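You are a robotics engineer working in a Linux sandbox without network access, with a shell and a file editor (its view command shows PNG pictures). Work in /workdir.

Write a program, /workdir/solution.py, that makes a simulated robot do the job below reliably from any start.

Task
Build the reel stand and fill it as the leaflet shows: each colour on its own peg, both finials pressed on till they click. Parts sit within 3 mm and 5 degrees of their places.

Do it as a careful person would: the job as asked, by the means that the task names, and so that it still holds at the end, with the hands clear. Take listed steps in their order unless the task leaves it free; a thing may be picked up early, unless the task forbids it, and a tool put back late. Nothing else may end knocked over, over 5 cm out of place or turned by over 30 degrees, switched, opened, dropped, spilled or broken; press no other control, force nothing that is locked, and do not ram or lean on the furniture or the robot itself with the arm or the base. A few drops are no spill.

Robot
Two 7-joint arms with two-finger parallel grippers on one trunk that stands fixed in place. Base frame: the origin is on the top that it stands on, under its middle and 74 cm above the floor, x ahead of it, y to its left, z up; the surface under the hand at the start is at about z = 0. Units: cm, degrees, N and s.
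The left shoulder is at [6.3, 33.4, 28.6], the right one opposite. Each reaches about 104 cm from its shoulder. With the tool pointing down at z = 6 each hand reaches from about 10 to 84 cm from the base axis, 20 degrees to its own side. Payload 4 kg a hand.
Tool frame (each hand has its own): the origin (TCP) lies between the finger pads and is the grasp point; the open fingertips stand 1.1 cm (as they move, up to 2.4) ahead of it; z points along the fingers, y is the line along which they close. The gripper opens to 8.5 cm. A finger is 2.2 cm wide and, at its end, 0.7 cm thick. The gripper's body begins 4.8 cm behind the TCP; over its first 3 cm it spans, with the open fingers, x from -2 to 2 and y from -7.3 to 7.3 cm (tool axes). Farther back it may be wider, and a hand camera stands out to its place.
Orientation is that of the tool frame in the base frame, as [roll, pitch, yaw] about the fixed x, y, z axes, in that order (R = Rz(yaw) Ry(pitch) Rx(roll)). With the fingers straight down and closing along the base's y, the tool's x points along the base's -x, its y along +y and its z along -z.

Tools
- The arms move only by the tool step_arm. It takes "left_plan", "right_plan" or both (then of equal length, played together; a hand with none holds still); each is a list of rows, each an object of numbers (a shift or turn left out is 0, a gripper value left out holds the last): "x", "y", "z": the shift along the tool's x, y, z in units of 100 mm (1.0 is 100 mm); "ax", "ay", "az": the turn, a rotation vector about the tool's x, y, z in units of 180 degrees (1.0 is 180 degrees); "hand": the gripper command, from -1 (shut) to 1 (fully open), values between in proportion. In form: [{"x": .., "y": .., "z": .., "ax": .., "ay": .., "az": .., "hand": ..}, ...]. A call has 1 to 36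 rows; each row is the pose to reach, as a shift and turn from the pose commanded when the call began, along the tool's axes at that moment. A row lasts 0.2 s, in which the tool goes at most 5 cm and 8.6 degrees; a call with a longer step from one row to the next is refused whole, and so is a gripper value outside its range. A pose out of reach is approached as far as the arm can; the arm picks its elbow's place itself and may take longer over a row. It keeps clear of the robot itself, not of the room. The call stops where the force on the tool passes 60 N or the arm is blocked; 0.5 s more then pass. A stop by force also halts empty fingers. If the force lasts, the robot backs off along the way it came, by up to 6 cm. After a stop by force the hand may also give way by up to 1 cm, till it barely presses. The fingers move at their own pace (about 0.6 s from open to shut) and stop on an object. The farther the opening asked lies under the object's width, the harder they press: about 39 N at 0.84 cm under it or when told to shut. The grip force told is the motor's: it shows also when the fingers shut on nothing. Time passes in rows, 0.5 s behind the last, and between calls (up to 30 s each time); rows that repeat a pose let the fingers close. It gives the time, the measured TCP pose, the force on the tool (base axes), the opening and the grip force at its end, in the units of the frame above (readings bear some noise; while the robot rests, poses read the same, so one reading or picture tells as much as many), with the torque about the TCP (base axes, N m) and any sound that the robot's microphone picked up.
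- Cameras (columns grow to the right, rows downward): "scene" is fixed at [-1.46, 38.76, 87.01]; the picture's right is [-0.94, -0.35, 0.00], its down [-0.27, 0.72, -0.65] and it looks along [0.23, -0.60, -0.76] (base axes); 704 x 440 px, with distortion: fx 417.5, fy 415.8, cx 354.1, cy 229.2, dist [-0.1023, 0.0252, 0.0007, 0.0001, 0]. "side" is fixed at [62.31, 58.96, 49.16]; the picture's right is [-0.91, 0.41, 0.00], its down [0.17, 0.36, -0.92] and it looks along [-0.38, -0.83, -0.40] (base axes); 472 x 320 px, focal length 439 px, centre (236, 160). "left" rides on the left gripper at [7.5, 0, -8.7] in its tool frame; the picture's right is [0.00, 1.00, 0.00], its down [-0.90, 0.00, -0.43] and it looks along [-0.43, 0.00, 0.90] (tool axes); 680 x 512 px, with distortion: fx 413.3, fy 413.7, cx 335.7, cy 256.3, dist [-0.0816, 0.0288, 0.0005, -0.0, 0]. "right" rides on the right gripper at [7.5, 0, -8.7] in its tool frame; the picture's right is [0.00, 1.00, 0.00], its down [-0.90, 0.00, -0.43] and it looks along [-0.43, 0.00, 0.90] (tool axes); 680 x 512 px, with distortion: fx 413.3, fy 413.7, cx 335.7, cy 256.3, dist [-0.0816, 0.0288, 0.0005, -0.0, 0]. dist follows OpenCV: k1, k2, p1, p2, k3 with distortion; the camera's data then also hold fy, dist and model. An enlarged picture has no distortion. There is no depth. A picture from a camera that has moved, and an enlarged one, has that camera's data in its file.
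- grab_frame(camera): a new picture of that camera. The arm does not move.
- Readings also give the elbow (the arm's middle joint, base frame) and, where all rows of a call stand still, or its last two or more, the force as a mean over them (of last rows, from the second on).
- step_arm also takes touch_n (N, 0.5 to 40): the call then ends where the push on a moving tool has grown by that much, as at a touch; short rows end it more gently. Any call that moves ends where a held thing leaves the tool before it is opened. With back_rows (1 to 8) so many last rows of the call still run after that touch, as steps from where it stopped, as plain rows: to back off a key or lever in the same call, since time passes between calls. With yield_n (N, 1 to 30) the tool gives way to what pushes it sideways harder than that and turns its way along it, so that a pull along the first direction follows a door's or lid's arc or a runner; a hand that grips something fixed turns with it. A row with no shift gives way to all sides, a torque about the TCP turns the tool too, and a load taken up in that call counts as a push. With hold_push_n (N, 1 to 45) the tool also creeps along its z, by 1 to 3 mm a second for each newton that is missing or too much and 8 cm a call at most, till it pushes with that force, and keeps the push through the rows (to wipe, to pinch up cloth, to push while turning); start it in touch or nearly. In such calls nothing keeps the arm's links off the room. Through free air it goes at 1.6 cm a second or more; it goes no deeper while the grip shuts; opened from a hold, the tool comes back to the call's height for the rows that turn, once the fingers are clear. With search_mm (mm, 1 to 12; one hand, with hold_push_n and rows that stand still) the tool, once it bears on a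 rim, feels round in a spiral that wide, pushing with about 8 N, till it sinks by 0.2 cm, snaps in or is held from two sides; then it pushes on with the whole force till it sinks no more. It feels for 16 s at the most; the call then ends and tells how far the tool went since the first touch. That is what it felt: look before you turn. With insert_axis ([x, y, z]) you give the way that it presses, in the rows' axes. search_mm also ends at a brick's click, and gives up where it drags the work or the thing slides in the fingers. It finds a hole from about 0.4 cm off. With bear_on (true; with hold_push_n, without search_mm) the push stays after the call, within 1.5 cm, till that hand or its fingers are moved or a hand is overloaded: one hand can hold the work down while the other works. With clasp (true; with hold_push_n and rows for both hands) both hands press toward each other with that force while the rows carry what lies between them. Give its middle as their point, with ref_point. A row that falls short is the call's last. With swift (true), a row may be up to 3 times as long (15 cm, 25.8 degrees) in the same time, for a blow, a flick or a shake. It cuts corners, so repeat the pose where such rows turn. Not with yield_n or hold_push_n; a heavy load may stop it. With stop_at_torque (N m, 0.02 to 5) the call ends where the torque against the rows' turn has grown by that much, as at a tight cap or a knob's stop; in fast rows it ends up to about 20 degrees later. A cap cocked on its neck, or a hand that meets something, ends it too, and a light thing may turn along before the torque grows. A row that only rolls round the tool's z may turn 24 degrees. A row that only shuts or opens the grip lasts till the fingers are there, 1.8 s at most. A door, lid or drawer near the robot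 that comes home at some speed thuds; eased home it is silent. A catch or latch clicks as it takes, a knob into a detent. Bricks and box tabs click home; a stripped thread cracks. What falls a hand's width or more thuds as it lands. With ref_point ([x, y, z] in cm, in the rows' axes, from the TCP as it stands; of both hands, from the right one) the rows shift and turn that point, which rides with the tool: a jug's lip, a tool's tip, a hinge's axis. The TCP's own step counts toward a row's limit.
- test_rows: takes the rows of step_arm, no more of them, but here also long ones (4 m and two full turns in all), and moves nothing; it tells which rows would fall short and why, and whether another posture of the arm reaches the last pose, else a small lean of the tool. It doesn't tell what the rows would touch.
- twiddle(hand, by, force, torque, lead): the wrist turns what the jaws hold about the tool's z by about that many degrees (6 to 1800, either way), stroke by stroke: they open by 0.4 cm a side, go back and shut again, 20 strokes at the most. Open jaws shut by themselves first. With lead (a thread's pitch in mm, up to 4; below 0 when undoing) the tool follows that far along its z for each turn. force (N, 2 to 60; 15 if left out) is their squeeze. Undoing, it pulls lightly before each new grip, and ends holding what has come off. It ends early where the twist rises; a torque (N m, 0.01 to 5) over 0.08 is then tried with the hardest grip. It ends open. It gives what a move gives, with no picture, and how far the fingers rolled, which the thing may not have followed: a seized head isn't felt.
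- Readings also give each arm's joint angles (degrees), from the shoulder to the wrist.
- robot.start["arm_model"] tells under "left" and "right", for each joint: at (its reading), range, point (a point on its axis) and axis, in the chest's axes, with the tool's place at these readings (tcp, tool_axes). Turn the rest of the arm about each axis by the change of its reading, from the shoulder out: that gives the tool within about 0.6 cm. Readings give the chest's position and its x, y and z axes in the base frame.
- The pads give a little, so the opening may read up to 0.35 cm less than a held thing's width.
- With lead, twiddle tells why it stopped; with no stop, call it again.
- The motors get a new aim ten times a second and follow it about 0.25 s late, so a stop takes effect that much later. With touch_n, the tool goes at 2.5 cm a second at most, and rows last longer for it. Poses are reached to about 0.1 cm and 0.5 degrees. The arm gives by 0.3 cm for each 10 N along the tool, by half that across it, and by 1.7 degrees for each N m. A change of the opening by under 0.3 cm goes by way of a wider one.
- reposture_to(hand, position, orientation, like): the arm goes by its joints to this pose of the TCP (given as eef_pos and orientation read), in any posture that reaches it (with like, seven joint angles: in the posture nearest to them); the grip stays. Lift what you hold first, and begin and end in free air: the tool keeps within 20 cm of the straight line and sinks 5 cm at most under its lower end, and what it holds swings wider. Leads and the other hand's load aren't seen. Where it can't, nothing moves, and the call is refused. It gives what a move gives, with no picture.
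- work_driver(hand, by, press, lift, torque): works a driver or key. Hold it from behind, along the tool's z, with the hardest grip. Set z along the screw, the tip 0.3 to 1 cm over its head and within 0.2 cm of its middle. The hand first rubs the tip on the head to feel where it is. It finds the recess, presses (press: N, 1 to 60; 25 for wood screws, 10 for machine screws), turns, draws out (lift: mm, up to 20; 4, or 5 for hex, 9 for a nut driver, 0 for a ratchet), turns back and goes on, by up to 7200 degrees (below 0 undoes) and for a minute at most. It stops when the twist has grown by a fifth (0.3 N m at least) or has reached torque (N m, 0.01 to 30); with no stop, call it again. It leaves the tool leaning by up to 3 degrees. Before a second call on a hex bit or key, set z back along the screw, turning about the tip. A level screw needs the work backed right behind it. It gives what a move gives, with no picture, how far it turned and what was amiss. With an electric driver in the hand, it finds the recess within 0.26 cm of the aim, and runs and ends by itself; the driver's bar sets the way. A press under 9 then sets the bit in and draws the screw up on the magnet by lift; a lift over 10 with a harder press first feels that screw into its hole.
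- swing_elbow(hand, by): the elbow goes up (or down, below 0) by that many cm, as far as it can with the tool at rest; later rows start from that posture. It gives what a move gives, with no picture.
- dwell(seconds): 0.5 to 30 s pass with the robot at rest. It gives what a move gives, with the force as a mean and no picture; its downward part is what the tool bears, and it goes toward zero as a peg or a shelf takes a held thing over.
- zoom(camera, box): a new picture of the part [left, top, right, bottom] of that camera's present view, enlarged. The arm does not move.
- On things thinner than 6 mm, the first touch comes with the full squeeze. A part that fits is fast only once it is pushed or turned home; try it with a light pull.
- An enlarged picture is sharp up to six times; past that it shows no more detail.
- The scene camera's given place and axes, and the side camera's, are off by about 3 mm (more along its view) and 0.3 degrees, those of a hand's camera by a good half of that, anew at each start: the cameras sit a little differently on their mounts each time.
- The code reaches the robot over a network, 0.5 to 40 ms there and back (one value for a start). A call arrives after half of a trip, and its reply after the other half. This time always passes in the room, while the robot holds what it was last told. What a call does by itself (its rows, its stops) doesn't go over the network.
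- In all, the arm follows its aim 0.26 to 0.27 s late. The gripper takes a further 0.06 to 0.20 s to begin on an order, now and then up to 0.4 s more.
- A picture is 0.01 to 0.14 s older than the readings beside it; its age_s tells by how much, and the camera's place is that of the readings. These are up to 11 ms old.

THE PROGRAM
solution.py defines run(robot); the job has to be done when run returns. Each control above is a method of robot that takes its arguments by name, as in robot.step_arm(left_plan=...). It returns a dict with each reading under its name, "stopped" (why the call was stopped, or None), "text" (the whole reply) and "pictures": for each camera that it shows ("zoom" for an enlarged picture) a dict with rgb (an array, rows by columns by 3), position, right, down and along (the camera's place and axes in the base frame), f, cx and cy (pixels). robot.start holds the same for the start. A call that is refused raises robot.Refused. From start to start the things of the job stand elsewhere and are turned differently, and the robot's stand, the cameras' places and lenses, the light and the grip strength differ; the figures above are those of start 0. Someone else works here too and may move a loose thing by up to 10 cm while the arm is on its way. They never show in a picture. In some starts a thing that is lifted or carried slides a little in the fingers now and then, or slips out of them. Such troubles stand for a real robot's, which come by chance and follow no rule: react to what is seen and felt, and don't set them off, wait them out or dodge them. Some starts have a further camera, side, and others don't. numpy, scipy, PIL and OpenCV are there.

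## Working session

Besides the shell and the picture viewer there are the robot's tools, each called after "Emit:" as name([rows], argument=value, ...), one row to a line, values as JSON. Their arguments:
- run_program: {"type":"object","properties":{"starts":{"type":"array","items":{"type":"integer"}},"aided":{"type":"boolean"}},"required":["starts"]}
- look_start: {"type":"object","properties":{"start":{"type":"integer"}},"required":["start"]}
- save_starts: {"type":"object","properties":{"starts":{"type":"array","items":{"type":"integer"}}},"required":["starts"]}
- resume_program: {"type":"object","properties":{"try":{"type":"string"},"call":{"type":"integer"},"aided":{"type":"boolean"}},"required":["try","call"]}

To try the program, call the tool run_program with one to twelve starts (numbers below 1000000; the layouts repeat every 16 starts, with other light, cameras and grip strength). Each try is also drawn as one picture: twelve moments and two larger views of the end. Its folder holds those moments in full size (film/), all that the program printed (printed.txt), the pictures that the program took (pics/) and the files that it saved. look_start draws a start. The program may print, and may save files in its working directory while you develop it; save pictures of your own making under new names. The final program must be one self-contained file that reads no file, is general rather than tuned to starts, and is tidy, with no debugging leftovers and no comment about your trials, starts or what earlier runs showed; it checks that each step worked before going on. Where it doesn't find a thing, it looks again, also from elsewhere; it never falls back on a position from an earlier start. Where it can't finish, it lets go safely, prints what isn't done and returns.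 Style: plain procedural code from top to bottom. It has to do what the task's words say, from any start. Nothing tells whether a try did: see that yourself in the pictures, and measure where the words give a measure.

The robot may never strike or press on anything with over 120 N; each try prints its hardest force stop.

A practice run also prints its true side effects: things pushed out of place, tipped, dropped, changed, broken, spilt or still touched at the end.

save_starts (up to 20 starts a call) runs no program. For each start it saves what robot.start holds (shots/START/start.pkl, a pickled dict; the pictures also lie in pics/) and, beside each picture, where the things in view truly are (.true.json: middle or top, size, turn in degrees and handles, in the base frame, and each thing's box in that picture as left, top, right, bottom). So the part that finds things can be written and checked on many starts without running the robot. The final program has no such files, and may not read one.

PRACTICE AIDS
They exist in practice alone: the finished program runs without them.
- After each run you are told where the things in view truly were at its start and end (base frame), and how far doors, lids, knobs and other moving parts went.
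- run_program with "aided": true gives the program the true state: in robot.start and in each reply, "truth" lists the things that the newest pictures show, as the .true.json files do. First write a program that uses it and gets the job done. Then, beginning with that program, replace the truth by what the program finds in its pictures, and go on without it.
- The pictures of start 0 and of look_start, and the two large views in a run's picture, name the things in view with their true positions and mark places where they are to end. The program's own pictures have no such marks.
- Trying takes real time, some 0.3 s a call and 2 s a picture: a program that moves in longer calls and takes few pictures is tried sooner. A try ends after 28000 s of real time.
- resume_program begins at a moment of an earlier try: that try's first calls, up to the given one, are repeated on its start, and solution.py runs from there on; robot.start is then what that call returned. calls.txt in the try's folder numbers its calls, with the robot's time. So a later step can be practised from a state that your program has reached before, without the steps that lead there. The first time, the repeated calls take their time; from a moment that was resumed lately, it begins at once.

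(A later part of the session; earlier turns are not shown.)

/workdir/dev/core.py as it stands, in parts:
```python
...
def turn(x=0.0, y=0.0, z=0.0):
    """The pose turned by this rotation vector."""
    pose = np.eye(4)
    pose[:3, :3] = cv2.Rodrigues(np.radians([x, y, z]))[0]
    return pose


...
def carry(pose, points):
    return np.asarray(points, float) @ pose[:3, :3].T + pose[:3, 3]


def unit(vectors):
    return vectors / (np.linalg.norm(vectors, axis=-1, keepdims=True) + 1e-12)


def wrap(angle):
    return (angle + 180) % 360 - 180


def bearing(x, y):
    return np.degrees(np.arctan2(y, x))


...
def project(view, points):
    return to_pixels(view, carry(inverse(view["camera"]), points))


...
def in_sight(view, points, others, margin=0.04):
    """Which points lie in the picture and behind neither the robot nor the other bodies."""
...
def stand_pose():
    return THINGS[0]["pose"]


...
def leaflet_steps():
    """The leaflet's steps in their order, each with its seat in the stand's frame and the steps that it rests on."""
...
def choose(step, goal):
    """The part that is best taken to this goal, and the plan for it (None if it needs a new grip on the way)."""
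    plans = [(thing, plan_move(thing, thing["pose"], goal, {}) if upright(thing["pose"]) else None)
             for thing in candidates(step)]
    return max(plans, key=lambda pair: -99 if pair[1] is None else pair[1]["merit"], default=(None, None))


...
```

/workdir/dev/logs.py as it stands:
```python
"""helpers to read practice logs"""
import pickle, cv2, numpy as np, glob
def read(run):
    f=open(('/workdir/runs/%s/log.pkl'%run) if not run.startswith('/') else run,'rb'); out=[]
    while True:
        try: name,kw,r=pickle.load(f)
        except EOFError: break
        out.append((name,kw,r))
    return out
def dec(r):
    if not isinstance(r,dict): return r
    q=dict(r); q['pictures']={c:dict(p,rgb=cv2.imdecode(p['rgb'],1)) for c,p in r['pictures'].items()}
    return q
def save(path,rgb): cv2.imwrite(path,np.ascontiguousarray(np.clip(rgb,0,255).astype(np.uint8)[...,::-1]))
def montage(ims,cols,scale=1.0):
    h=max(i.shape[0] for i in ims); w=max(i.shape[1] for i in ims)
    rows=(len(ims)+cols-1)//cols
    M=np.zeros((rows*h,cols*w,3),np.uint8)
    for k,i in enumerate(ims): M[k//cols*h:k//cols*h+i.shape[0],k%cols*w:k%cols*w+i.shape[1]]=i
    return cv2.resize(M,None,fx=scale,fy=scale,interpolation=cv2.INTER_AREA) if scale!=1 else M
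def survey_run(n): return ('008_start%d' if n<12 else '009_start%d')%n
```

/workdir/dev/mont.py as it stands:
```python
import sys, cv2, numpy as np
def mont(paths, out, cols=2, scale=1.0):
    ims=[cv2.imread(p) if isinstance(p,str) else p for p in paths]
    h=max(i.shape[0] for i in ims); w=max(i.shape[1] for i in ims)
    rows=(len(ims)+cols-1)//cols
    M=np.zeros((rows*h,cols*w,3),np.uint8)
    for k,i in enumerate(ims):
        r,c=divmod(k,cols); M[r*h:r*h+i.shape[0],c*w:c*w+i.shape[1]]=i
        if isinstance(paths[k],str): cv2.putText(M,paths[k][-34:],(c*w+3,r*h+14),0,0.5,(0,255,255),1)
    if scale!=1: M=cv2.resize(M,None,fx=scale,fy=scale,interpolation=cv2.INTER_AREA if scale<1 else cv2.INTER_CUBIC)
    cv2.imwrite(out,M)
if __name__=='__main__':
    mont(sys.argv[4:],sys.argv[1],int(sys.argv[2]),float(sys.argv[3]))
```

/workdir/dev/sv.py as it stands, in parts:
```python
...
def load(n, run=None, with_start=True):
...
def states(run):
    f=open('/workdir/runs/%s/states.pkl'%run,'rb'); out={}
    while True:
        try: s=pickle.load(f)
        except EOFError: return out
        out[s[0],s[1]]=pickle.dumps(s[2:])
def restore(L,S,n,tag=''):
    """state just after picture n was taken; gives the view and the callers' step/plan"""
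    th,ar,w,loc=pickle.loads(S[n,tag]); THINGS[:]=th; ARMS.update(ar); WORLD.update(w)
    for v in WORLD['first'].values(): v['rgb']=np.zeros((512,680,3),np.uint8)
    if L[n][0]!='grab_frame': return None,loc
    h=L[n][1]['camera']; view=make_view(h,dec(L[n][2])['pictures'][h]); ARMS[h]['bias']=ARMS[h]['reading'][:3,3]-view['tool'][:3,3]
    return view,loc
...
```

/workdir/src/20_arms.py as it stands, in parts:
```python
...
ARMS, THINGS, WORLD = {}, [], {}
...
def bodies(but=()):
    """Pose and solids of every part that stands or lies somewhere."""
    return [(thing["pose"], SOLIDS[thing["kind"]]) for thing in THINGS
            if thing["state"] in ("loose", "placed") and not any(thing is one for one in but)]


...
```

View /workdir/view/p.png

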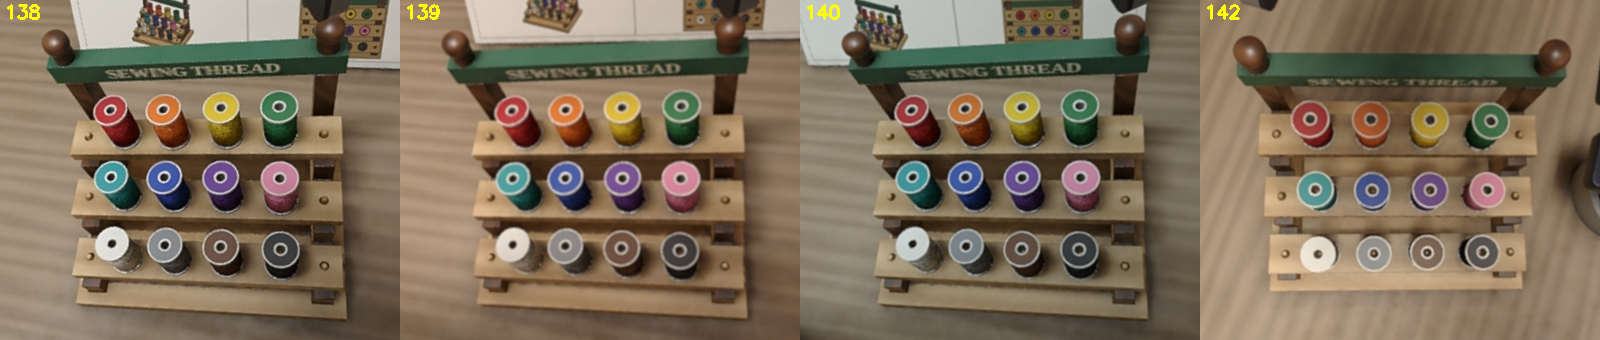

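```bash
cd /workdir/dev && cat > t58.py <<'E'
from sv import *
import json,glob
core.VERBOSE=False
for run in ['016_start%d'%i for i in range(112,120)]+['017_start%d'%i for i in range(120,128)]:
    L,S=read(run),states(run); first=min(n for n,t in S if t); v,loc=restore(L,S,first,'step')
    s=int(run[-3:])%16
    b=[t for f in glob.glob(f'../shots/{s}/pics/*.true.json') for t in json.load(open(f))['things'] if 'stand base' in t['name']][0]
    steps=leaflet_steps(); out=[]
    mine=bearing(*stand_pose()[:2,0])
    for pose in (stand_pose(), stand_pose() @ turn(z=180)):
        before = [dict(thing) for thing in THINGS]; merit=0; none=0
        for step in steps:
            thing, plan = choose(step, pose @ step["seat"])
            merit += -3 if plan is None else plan["merit"]; none+=plan is None
            if thing is not None: thing.update(state="placed", pose=pose @ step["seat"])
        for thing, saved in zip(THINGS, before): thing.update(saved)
        out.append('%.1f%+.1f (%d)'%(merit,2*pose[0,1],none))
    print(s,b['yaw'],round(mine),out,flush=True)
E
OMP_NUM_THREADS=1 python3 t58.py
```

```text
0 168.0 -12 ['58.8+0.4 (0)', '56.3-0.4 (0)']
1 6.0 6 ['58.4-0.2 (0)', '56.9+0.2 (0)']
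2 -81.0 -81 ['60.3+2.0 (0)', '60.4-2.0 (0)']
3 -90.0 -90 ['57.8+2.0 (0)', '58.0-2.0 (0)']
4 -79.0 101 ['56.2-2.0 (0)', '51.3+2.0 (0)']
5 -94.0 -94 ['59.8+2.0 (0)', '61.0-2.0 (0)']
6 92.0 91 ['57.8-2.0 (0)', '52.5+2.0 (0)']
7 -99.0 81 ['57.7-2.0 (0)', '49.3+2.0 (0)']
8 -167.0 -167 ['60.2+0.4 (0)', '60.2-0.4 (0)']
9 -3.0 -3 ['61.0+0.1 (0)', '61.1-0.1 (0)']
10 -85.0 -85 ['60.5+2.0 (0)', '59.9-2.0 (0)']
11 -86.0 -86 ['58.1+2.0 (0)', '58.8-2.0 (0)']
12 -86.0 -86 ['59.6+2.0 (0)', '58.9-2.0 (0)']
13 -6.0 174 ['61.2-0.2 (0)', '60.5+0.2 (0)']
14 -164.0 -164 ['60.4+0.6 (0)', '60.6-0.6 (0)']
15 168.0 168 ['62.9-0.4 (0)', '61.5+0.4 (0)']
```

View /workdir/runs/016_start116/film.png

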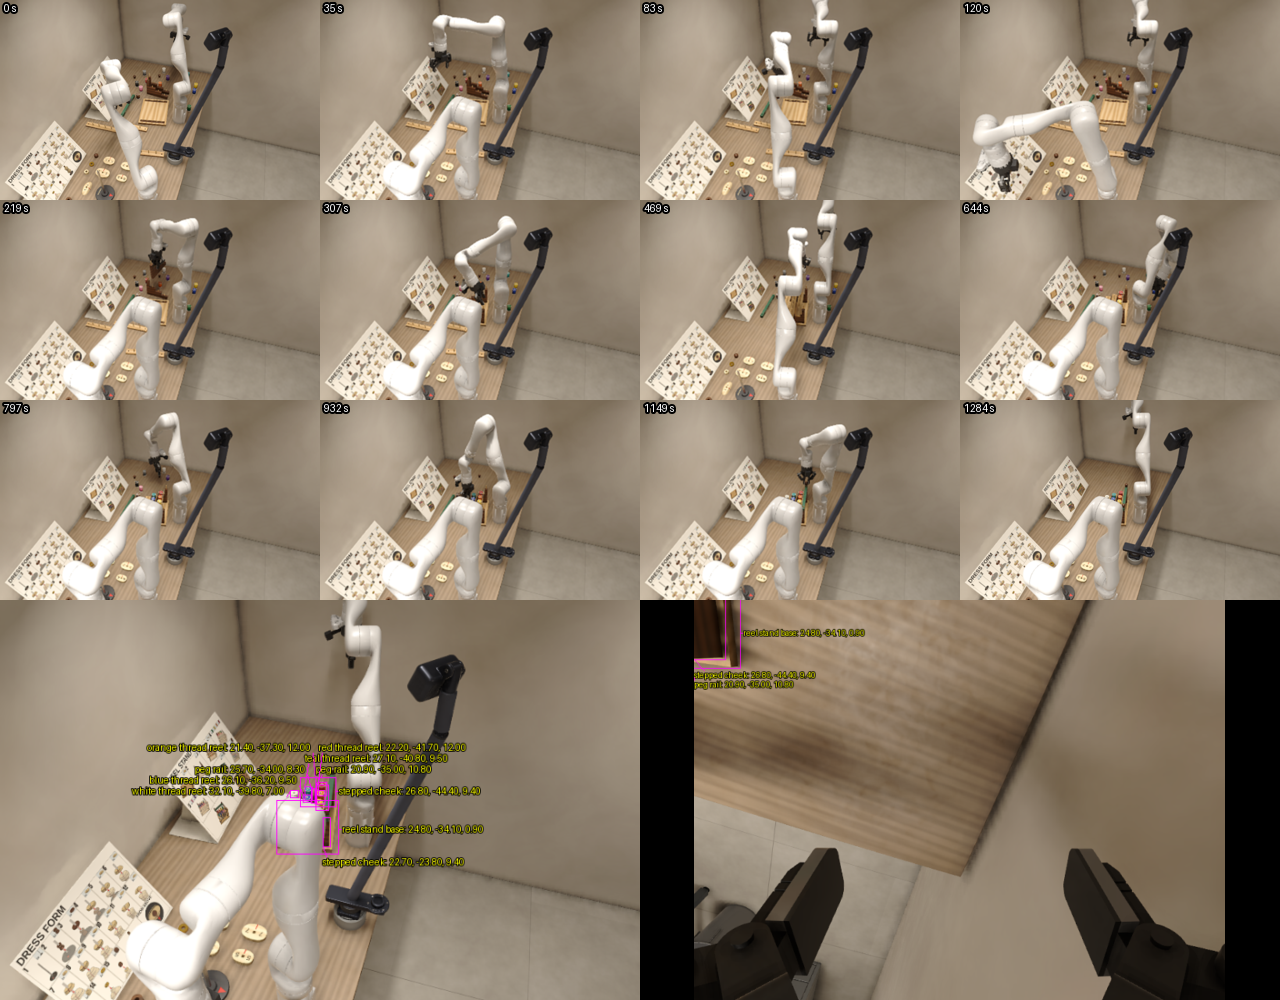

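View /workdir/start0/pics/000_scene.png

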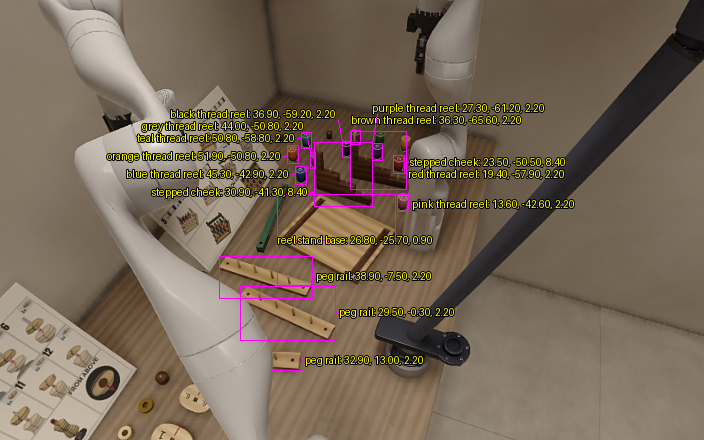

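```bash
cd /workdir/dev && cat > t59.py <<'E'
from sv import *
import json,glob
core.VERBOSE=False
ims=[]
for run in ['016_start112','016_start116','017_start121','017_start122']:
    L,S=read(run),states(run); first=min(n for n,t in S if t); v,loc=restore(L,S,first,'step')
    s=int(run[-3:])%16
    b=[t for f in glob.glob(f'../shots/{s}/pics/*.true.json') for t in json.load(open(f))['things'] if 'stand base' in t['name']][0]
    P=stand_pose().copy()
    if abs(wrap(bearing(*P[:2,0])-b['yaw']))>90: P=P@turn(z=180)
    best={}
    u=np.arange(-13.3,13.3,1/15)
    faces={'top':(np.stack(np.broadcast_arrays(u[None],np.arange(10.3,-10.3,-1/15)[:,None],1.8),-1),[0,0,1]),
      'front':(np.stack(np.broadcast_arrays(u[None],-9.7,np.arange(2.6,-.8,-1/15)[:,None]),-1),[0,-1,0]),
      'back':(np.stack(np.broadcast_arrays(-u[None],9.7,np.arange(2.6,-.8,-1/15)[:,None]),-1),[0,1,0])}
    for n,t in sorted(S):
        if t: continue
        v,_=restore(L,S,n)
        for k,(pts,nr) in faces.items():
            W=carry(P,pts); c=W[::8,::8].reshape(-1,3); d=v['camera'][:3,3]-c.mean(0)
            sc=in_sight(v,c,bodies([THINGS[0]])).mean()**4*(unit(d)@P[:3,:3]@nr)/np.linalg.norm(d)
            if sc>best.get(k,(0,))[0]: best[k]=(sc,cv2.remap(v['rgb'],project(v,W).astype(np.float32),None,cv2.INTER_CUBIC))
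    ims.append(np.vstack([best[k][1] for k in ('back','top','front')]))
save('/workdir/view/p.png',montage(ims,4))
E
OMP_NUM_THREADS=1 python3 t59.py
```

```text
(no output)
```

View /workdir/view/p.png

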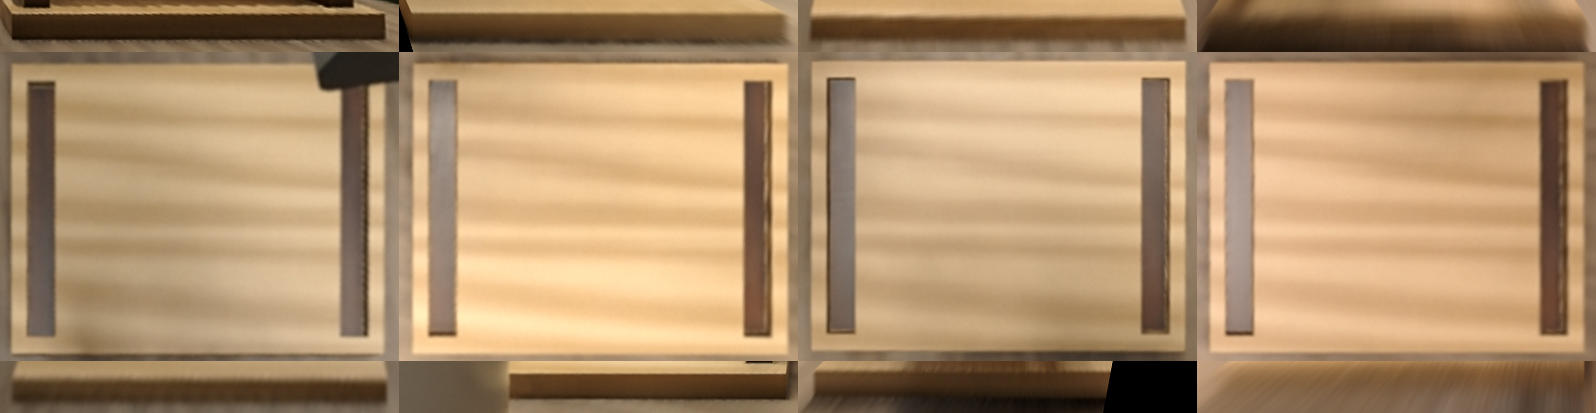

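```bash
cd /workdir && ls view | head -40; ls runs/00[1-7]*/pics | grep -i "zoom\|:" | head -40
```

```text
a.png
b.png
c.png
f.png
m6.png
p.png
q.png
q12.png
q8.png
r.png
s0.png
s4.png
s_all.png
runs/002_start0/pics:
003_zoom.json
003_zoom.png
004_zoom.json
004_zoom.png
005_zoom.json
005_zoom.png
006_zoom.json
006_zoom.png
runs/003_start0/pics:
runs/004_start3/pics:
runs/005_start3/pics:
runs/006_start3/pics:
006_zoom.json
006_zoom.png
007_zoom.json
007_zoom.png
014_zoom.json
014_zoom.png
021_zoom.json
021_zoom.png
022_zoom.json
022_zoom.png
050_zoom.json
050_zoom.png
runs/007_start10/pics:
runs/007_start4/pics:
```

```bash
cd /workdir && python3 dev/mont.py view/q.png 2 1 runs/002_start0/pics/00[3-6]_zoom.png
```

```text
(no output)
```

View /workdir/view/q.png

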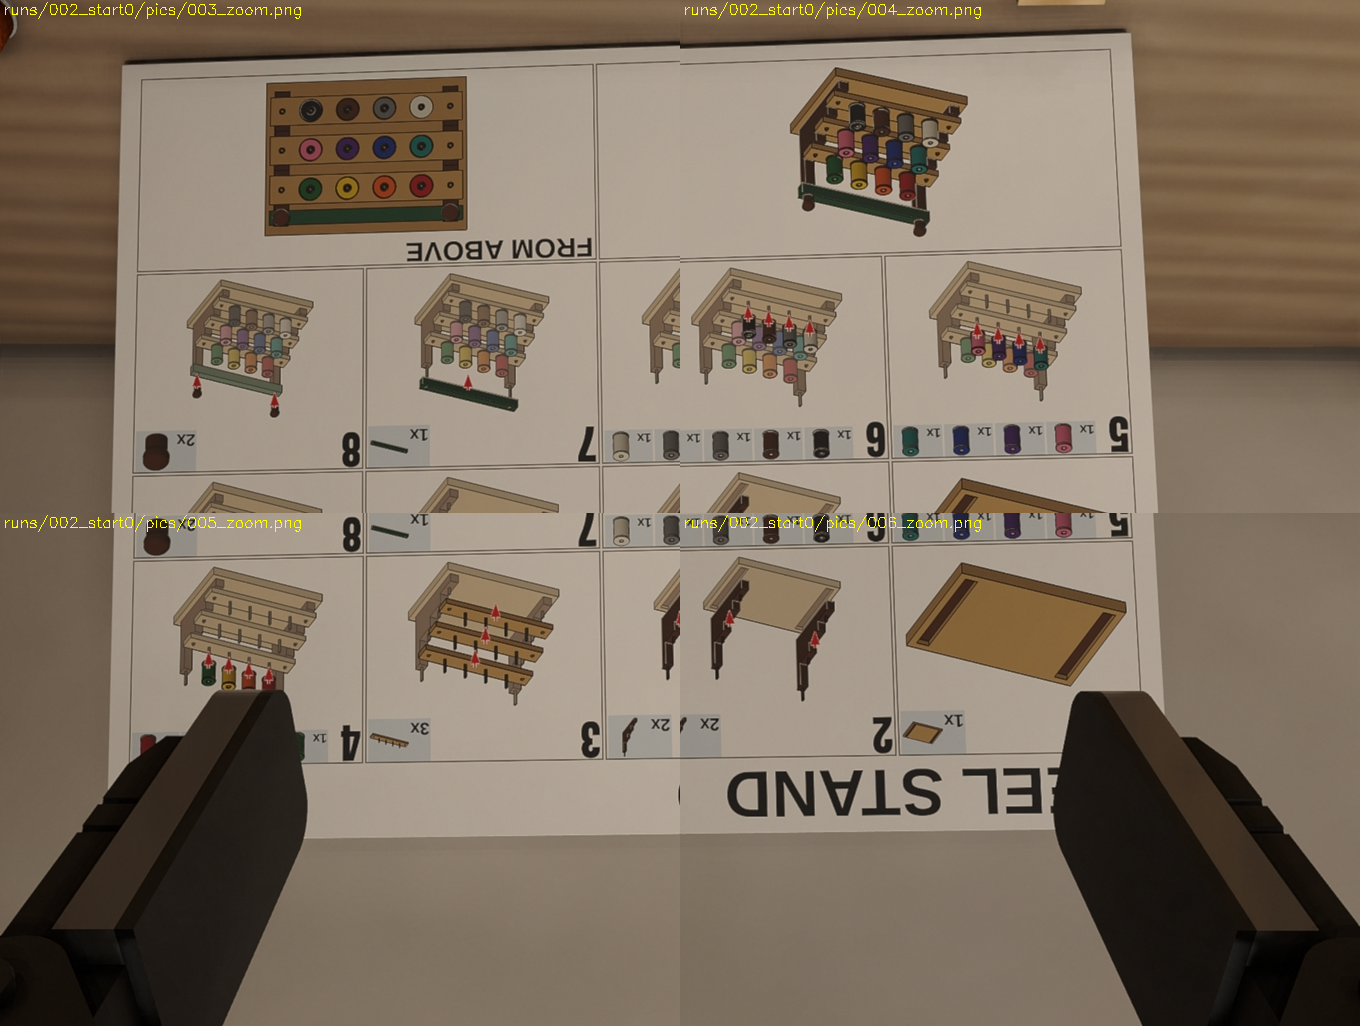

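```bash
cd /workdir && cat dev/build.py && python3 dev/build.py final && cp solution.py /tmp/final.py && python3 dev/build.py && python3 - <<'E'
import ast,re,collections
s=open('/tmp/final.py').read(); t=ast.parse(s)
print(len(s.splitlines()),'lines; longest',max(map(len,s.splitlines())), 'over120:',sum(len(l)>120 for l in s.splitlines()))
names=collections.Counter(n.id for n in ast.walk(t) if isinstance(n,ast.Name) and isinstance(n.ctx,ast.Load))
for n in t.body:
    if isinstance(n,ast.FunctionDef):
        if not names[n.name]: print('unused fn',n.name)
        loads={m.id for m in ast.walk(n) if isinstance(m,ast.Name) and isinstance(m.ctx,ast.Load)}
        st={m.id for m in ast.walk(n) if isinstance(m,ast.Name) and isinstance(m.ctx,ast.Store)}|{a.arg for a in n.args.args}
        if st-loads-{'_'}: print(n.name,'unused',st-loads-{'_'})
    elif isinstance(n,ast.Assign):
        for m in ast.walk(n.targets[0]):
            if isinstance(m,ast.Name) and not names[m.id]: print('unused const',m.id)
print(re.findall(r'.*(?:dbg|truth|open\(|pickle).*',s))
E
```

```text
"""build.py [final | extra.py]: src/*.py -> core.py and solution.py"""
import glob,sys,re
src='\n\n\n'.join(open(f).read().strip('\n') for f in sorted(glob.glob('/workdir/src/*.py')))+'\n'
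open('/workdir/dev/core.py','w').write(src+"\ndef dbg(*a):\n    if VERBOSE: print('  #',*['%.2f' % v if isinstance(v, float) else v for v in a])\nVERBOSE=True\n")
if sys.argv[1:]==['final']:
    src=re.sub(r'^ *dbg\(.*\n','',src,flags=re.M)
else:
    src+=''.join(open(f).read() for f in sys.argv[1:])+open('/workdir/dev/wrap.py').read()
compile(src,'solution.py','exec')
open('/workdir/solution.py','w').write(src)
1805 lines; longest 134 over120: 38
unused const REEL_RADIUS
calibrate unused {'share'}
fit_stand unused {'doubt'}
seated unused {'count', 'doubt'}
unused fn run
[]
```

```bash
cd /workdir && grep -n '.\{121,\}' src/*.py | grep -v 'dbg(' | cut -c5-6,7- | sed 's/_[a-z]*\.py//' 
```

```text
15:79:    "reel": np.array([cylinder(0, 0, 1.37, 0, REEL_TOP)] + [cylinder(0, 0, 1.43, z, z + 0.22) for z in (0, REEL_TOP - 0.22)]),
15:80:    "finial": np.array([cylinder(0, 0, 0.89, 0, 2.38), cylinder(0, 0, 1.06, 1.55, 2.05), cylinder(0, 0, 0.5, 2.3, 2.64)]),
15:91:                       + [peg(0, y, 0.3, z, z + PIN_LENGTH) for y, z in STEPS] + [peg(0, POST_Y, 0.3, POST_TOP, PIN_TOP)]),
15:96:                         ((REEL_TOP, 1.34, 20, -0.5), (REEL_TOP, 0.515, 12, 0.5), (REEL_TOP, 0.37, 16, -1), (0.33, 1.38, 28, -0.5))]),
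15:110:TWINS = {"cheek": np.array(SPINS[:1]), "rail": np.array(SPINS[::12]), "bar": np.array(SPINS[::12]), "finial": np.array(SPINS),
15:132:    """The pose of a part that is turned like this, with its middle over the origin and its lowest point at this level."""
20:130:    return bodies(but) + WORLD["walls"] + WORLD["bounds"] + WORLD["unknown"] + [(np.eye(4), solid[None]) for solid in TRUNK]
20:190:            rows.append(dict(zip(("x", "y", "z", "ax", "ay", "az"), np.r_[step[:3, 3] / 10, turn_of(step) / 180].tolist())))
20:261:    return np.array([shift(*shoulder(hand)[:2]) @ turn(z=swing) @ shift(out, 0, z) @ turn(*tilt) @ turn(z=spin) @ DOWNWARD
20:314:                reached = max([1] + [i for i, corner in enumerate(corners) if np.allclose(toward(corners[0], corner), corner)])
20:322:    """The legs of a way to the goal that keeps well clear of things, as plain a one as will do; empty if there is none."""
30:9:            "middle": np.array([picture["cx"], picture["cy"]]), "dist": np.array(picture.get("dist", np.zeros(5)), float),
30:107:    shown[shown] = unhidden(eye, points[shown], others, margin) & unhidden(eye, points[shown], [(np.eye(4), TRUNK)], -0.5)
30:184:    scales = [view["focal"][0] / np.median(carry(place(numbers), edges[:, :3])[:, 2]) for view, edges, place in sightings]
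40:33:    return pose @ shift(*BALLS[kind][:, :3].mean(0)), np.array([1.0, 1.0, 1.0, 15.0, 15.0, 0.0 if kind in ROUND else 15.0])
40:101:    """Rough poses of a part in one of these rests within the area (x, y, half width), by how much of its outline shows."""
40:150:    return best_fits(views, known, kind, poses + [thing["pose"] for thing in lost[:2] if upright(thing["pose"])], sliding, len(lost))
40:166:            if np.abs(carry(pose, EDGES[kind][:, :3])[:, 2] - EDGES[kind][:, 2]).max() < 0.5 else pose for pose in poses]
40:180:        cells = np.unique(np.round(local[(np.abs(along[:, 0]) < 0.15) & (local[:, 0] > nearest), :2]).astype(int), axis=0)
40:185:        WORLD["walls" if seen else "bounds"].append((turn(z=heading), np.array([box(distance, 200, -150, 150, -10, 150)])))
40:195:            if shown.sum() >= 6 and angle_between(end[:3, 2], view["camera"][:3, 3] - carry(end, [0, 0, REEL_TOP])) < 75:
40:335:    pose = fit_parts([view], [(kind, pose)], others, view["camera"], (0.03, 0.03, 0, 0, 0, 0.1), (0.12, 0.08, 0.05))[0] @ pose
40:359:        slide = start + fit_edges([(view, edges, lambda numbers, start=start: mount @ nudged(in_hand, start + numbers, pads))],
50:20:                      for out in (30, 19, 41, 52) for swing in SIDES[hand] * np.arange(-30, 81, 10) for spin in (0, 90, -90)])
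50:132:    for hand, ahead, aside, heading in (("left", 5, 12, 0), ("left", 5, 8, 90), ("left", 5, 32, 90), ("left", 0, 12, -90),
60:15:    + [(rest, side * x, y, 0.15, 0.5, sides, width, cost) for rest, side in ((1, 1), (2, -1)) for x, y, sides, width, cost in
60:21:    "bar": [(0, 4.6, 0, 0.4, 0.9, [0], 1.8, 0), (0, 7, 0, 0.4, 0.9, [0], 1.8, 0.4), (0, 4.6, 0, 1.2, 0.5, [0], 1.8, 0.5)]
60:24:    "reel": [(0, 0, 0, 2.0, 1.2, [0], 2.9, 0), (0, 0, 0, 2.8, 0.8, [0], 2.9, 0.2), (1, 2.2, 0, 0.25, 1.0, [0], 2.9, 0.5),
60:26:             (1, 4.1, 0, 0.5, 0.6, ALONG, 2.9, 1.1), (1, 2.2, 0, 1.9, 0.4, [90], 4.4, 1.3), (0, 0, 0, 3.5, 0.4, [0], 2.9, 1.3)],
60:27:    "finial": [(0, 0, 0, 0.5, 1.2, [0], 2.16, 0), (0, 0, 0, 1.3, 0.5, [0], 2.16, 0.6), (1, 1.8, 0, 0.05, 0.5, ALONG, 2.16, 0.8),
60:73:    rooms, gaps = np.minimum(joint_room(hand, poses), joint_room(hand, hovers)), gaps_above(hand, poses, opening, thing, place)
60:82:    """The best hand and grasp to take a part from one place to another, or None. Holds already rated are kept in holds."""
60:109:    for pose, solids in obstacles([thing]) + [(shift(y=WORLD["left_end"] + 8), np.array([box(-99, 99, 0, 99, -9, 99)]))]:
60:125:            nexts = [shift(*spot[:2, 3]) @ turn(z=yaw) @ earlier for earlier in rests[:number] for yaw in (0, 90, 180, 270)]
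60:126:            onward = next(filter(None, (plan_move(thing, spot, place, holds) for place in nexts or [goal])), {"merit": -9})
70:26:    if (thing["state"] != "loose" or np.abs(carry(pose, HAND_BALLS[:, :3]) - carry(planned, HAND_BALLS[:, :3])).max() > 1
80:23:    cheeks = [step(f"{side} cheek", "cheek", shift(-sign * SLOT_X, 0, SLOT_FLOOR), [base]) for side, sign in SIDES.items()]
80:78:    """Puts a part where it can be gripped better, or else moves away one that hems it in. False if neither can be done."""
```

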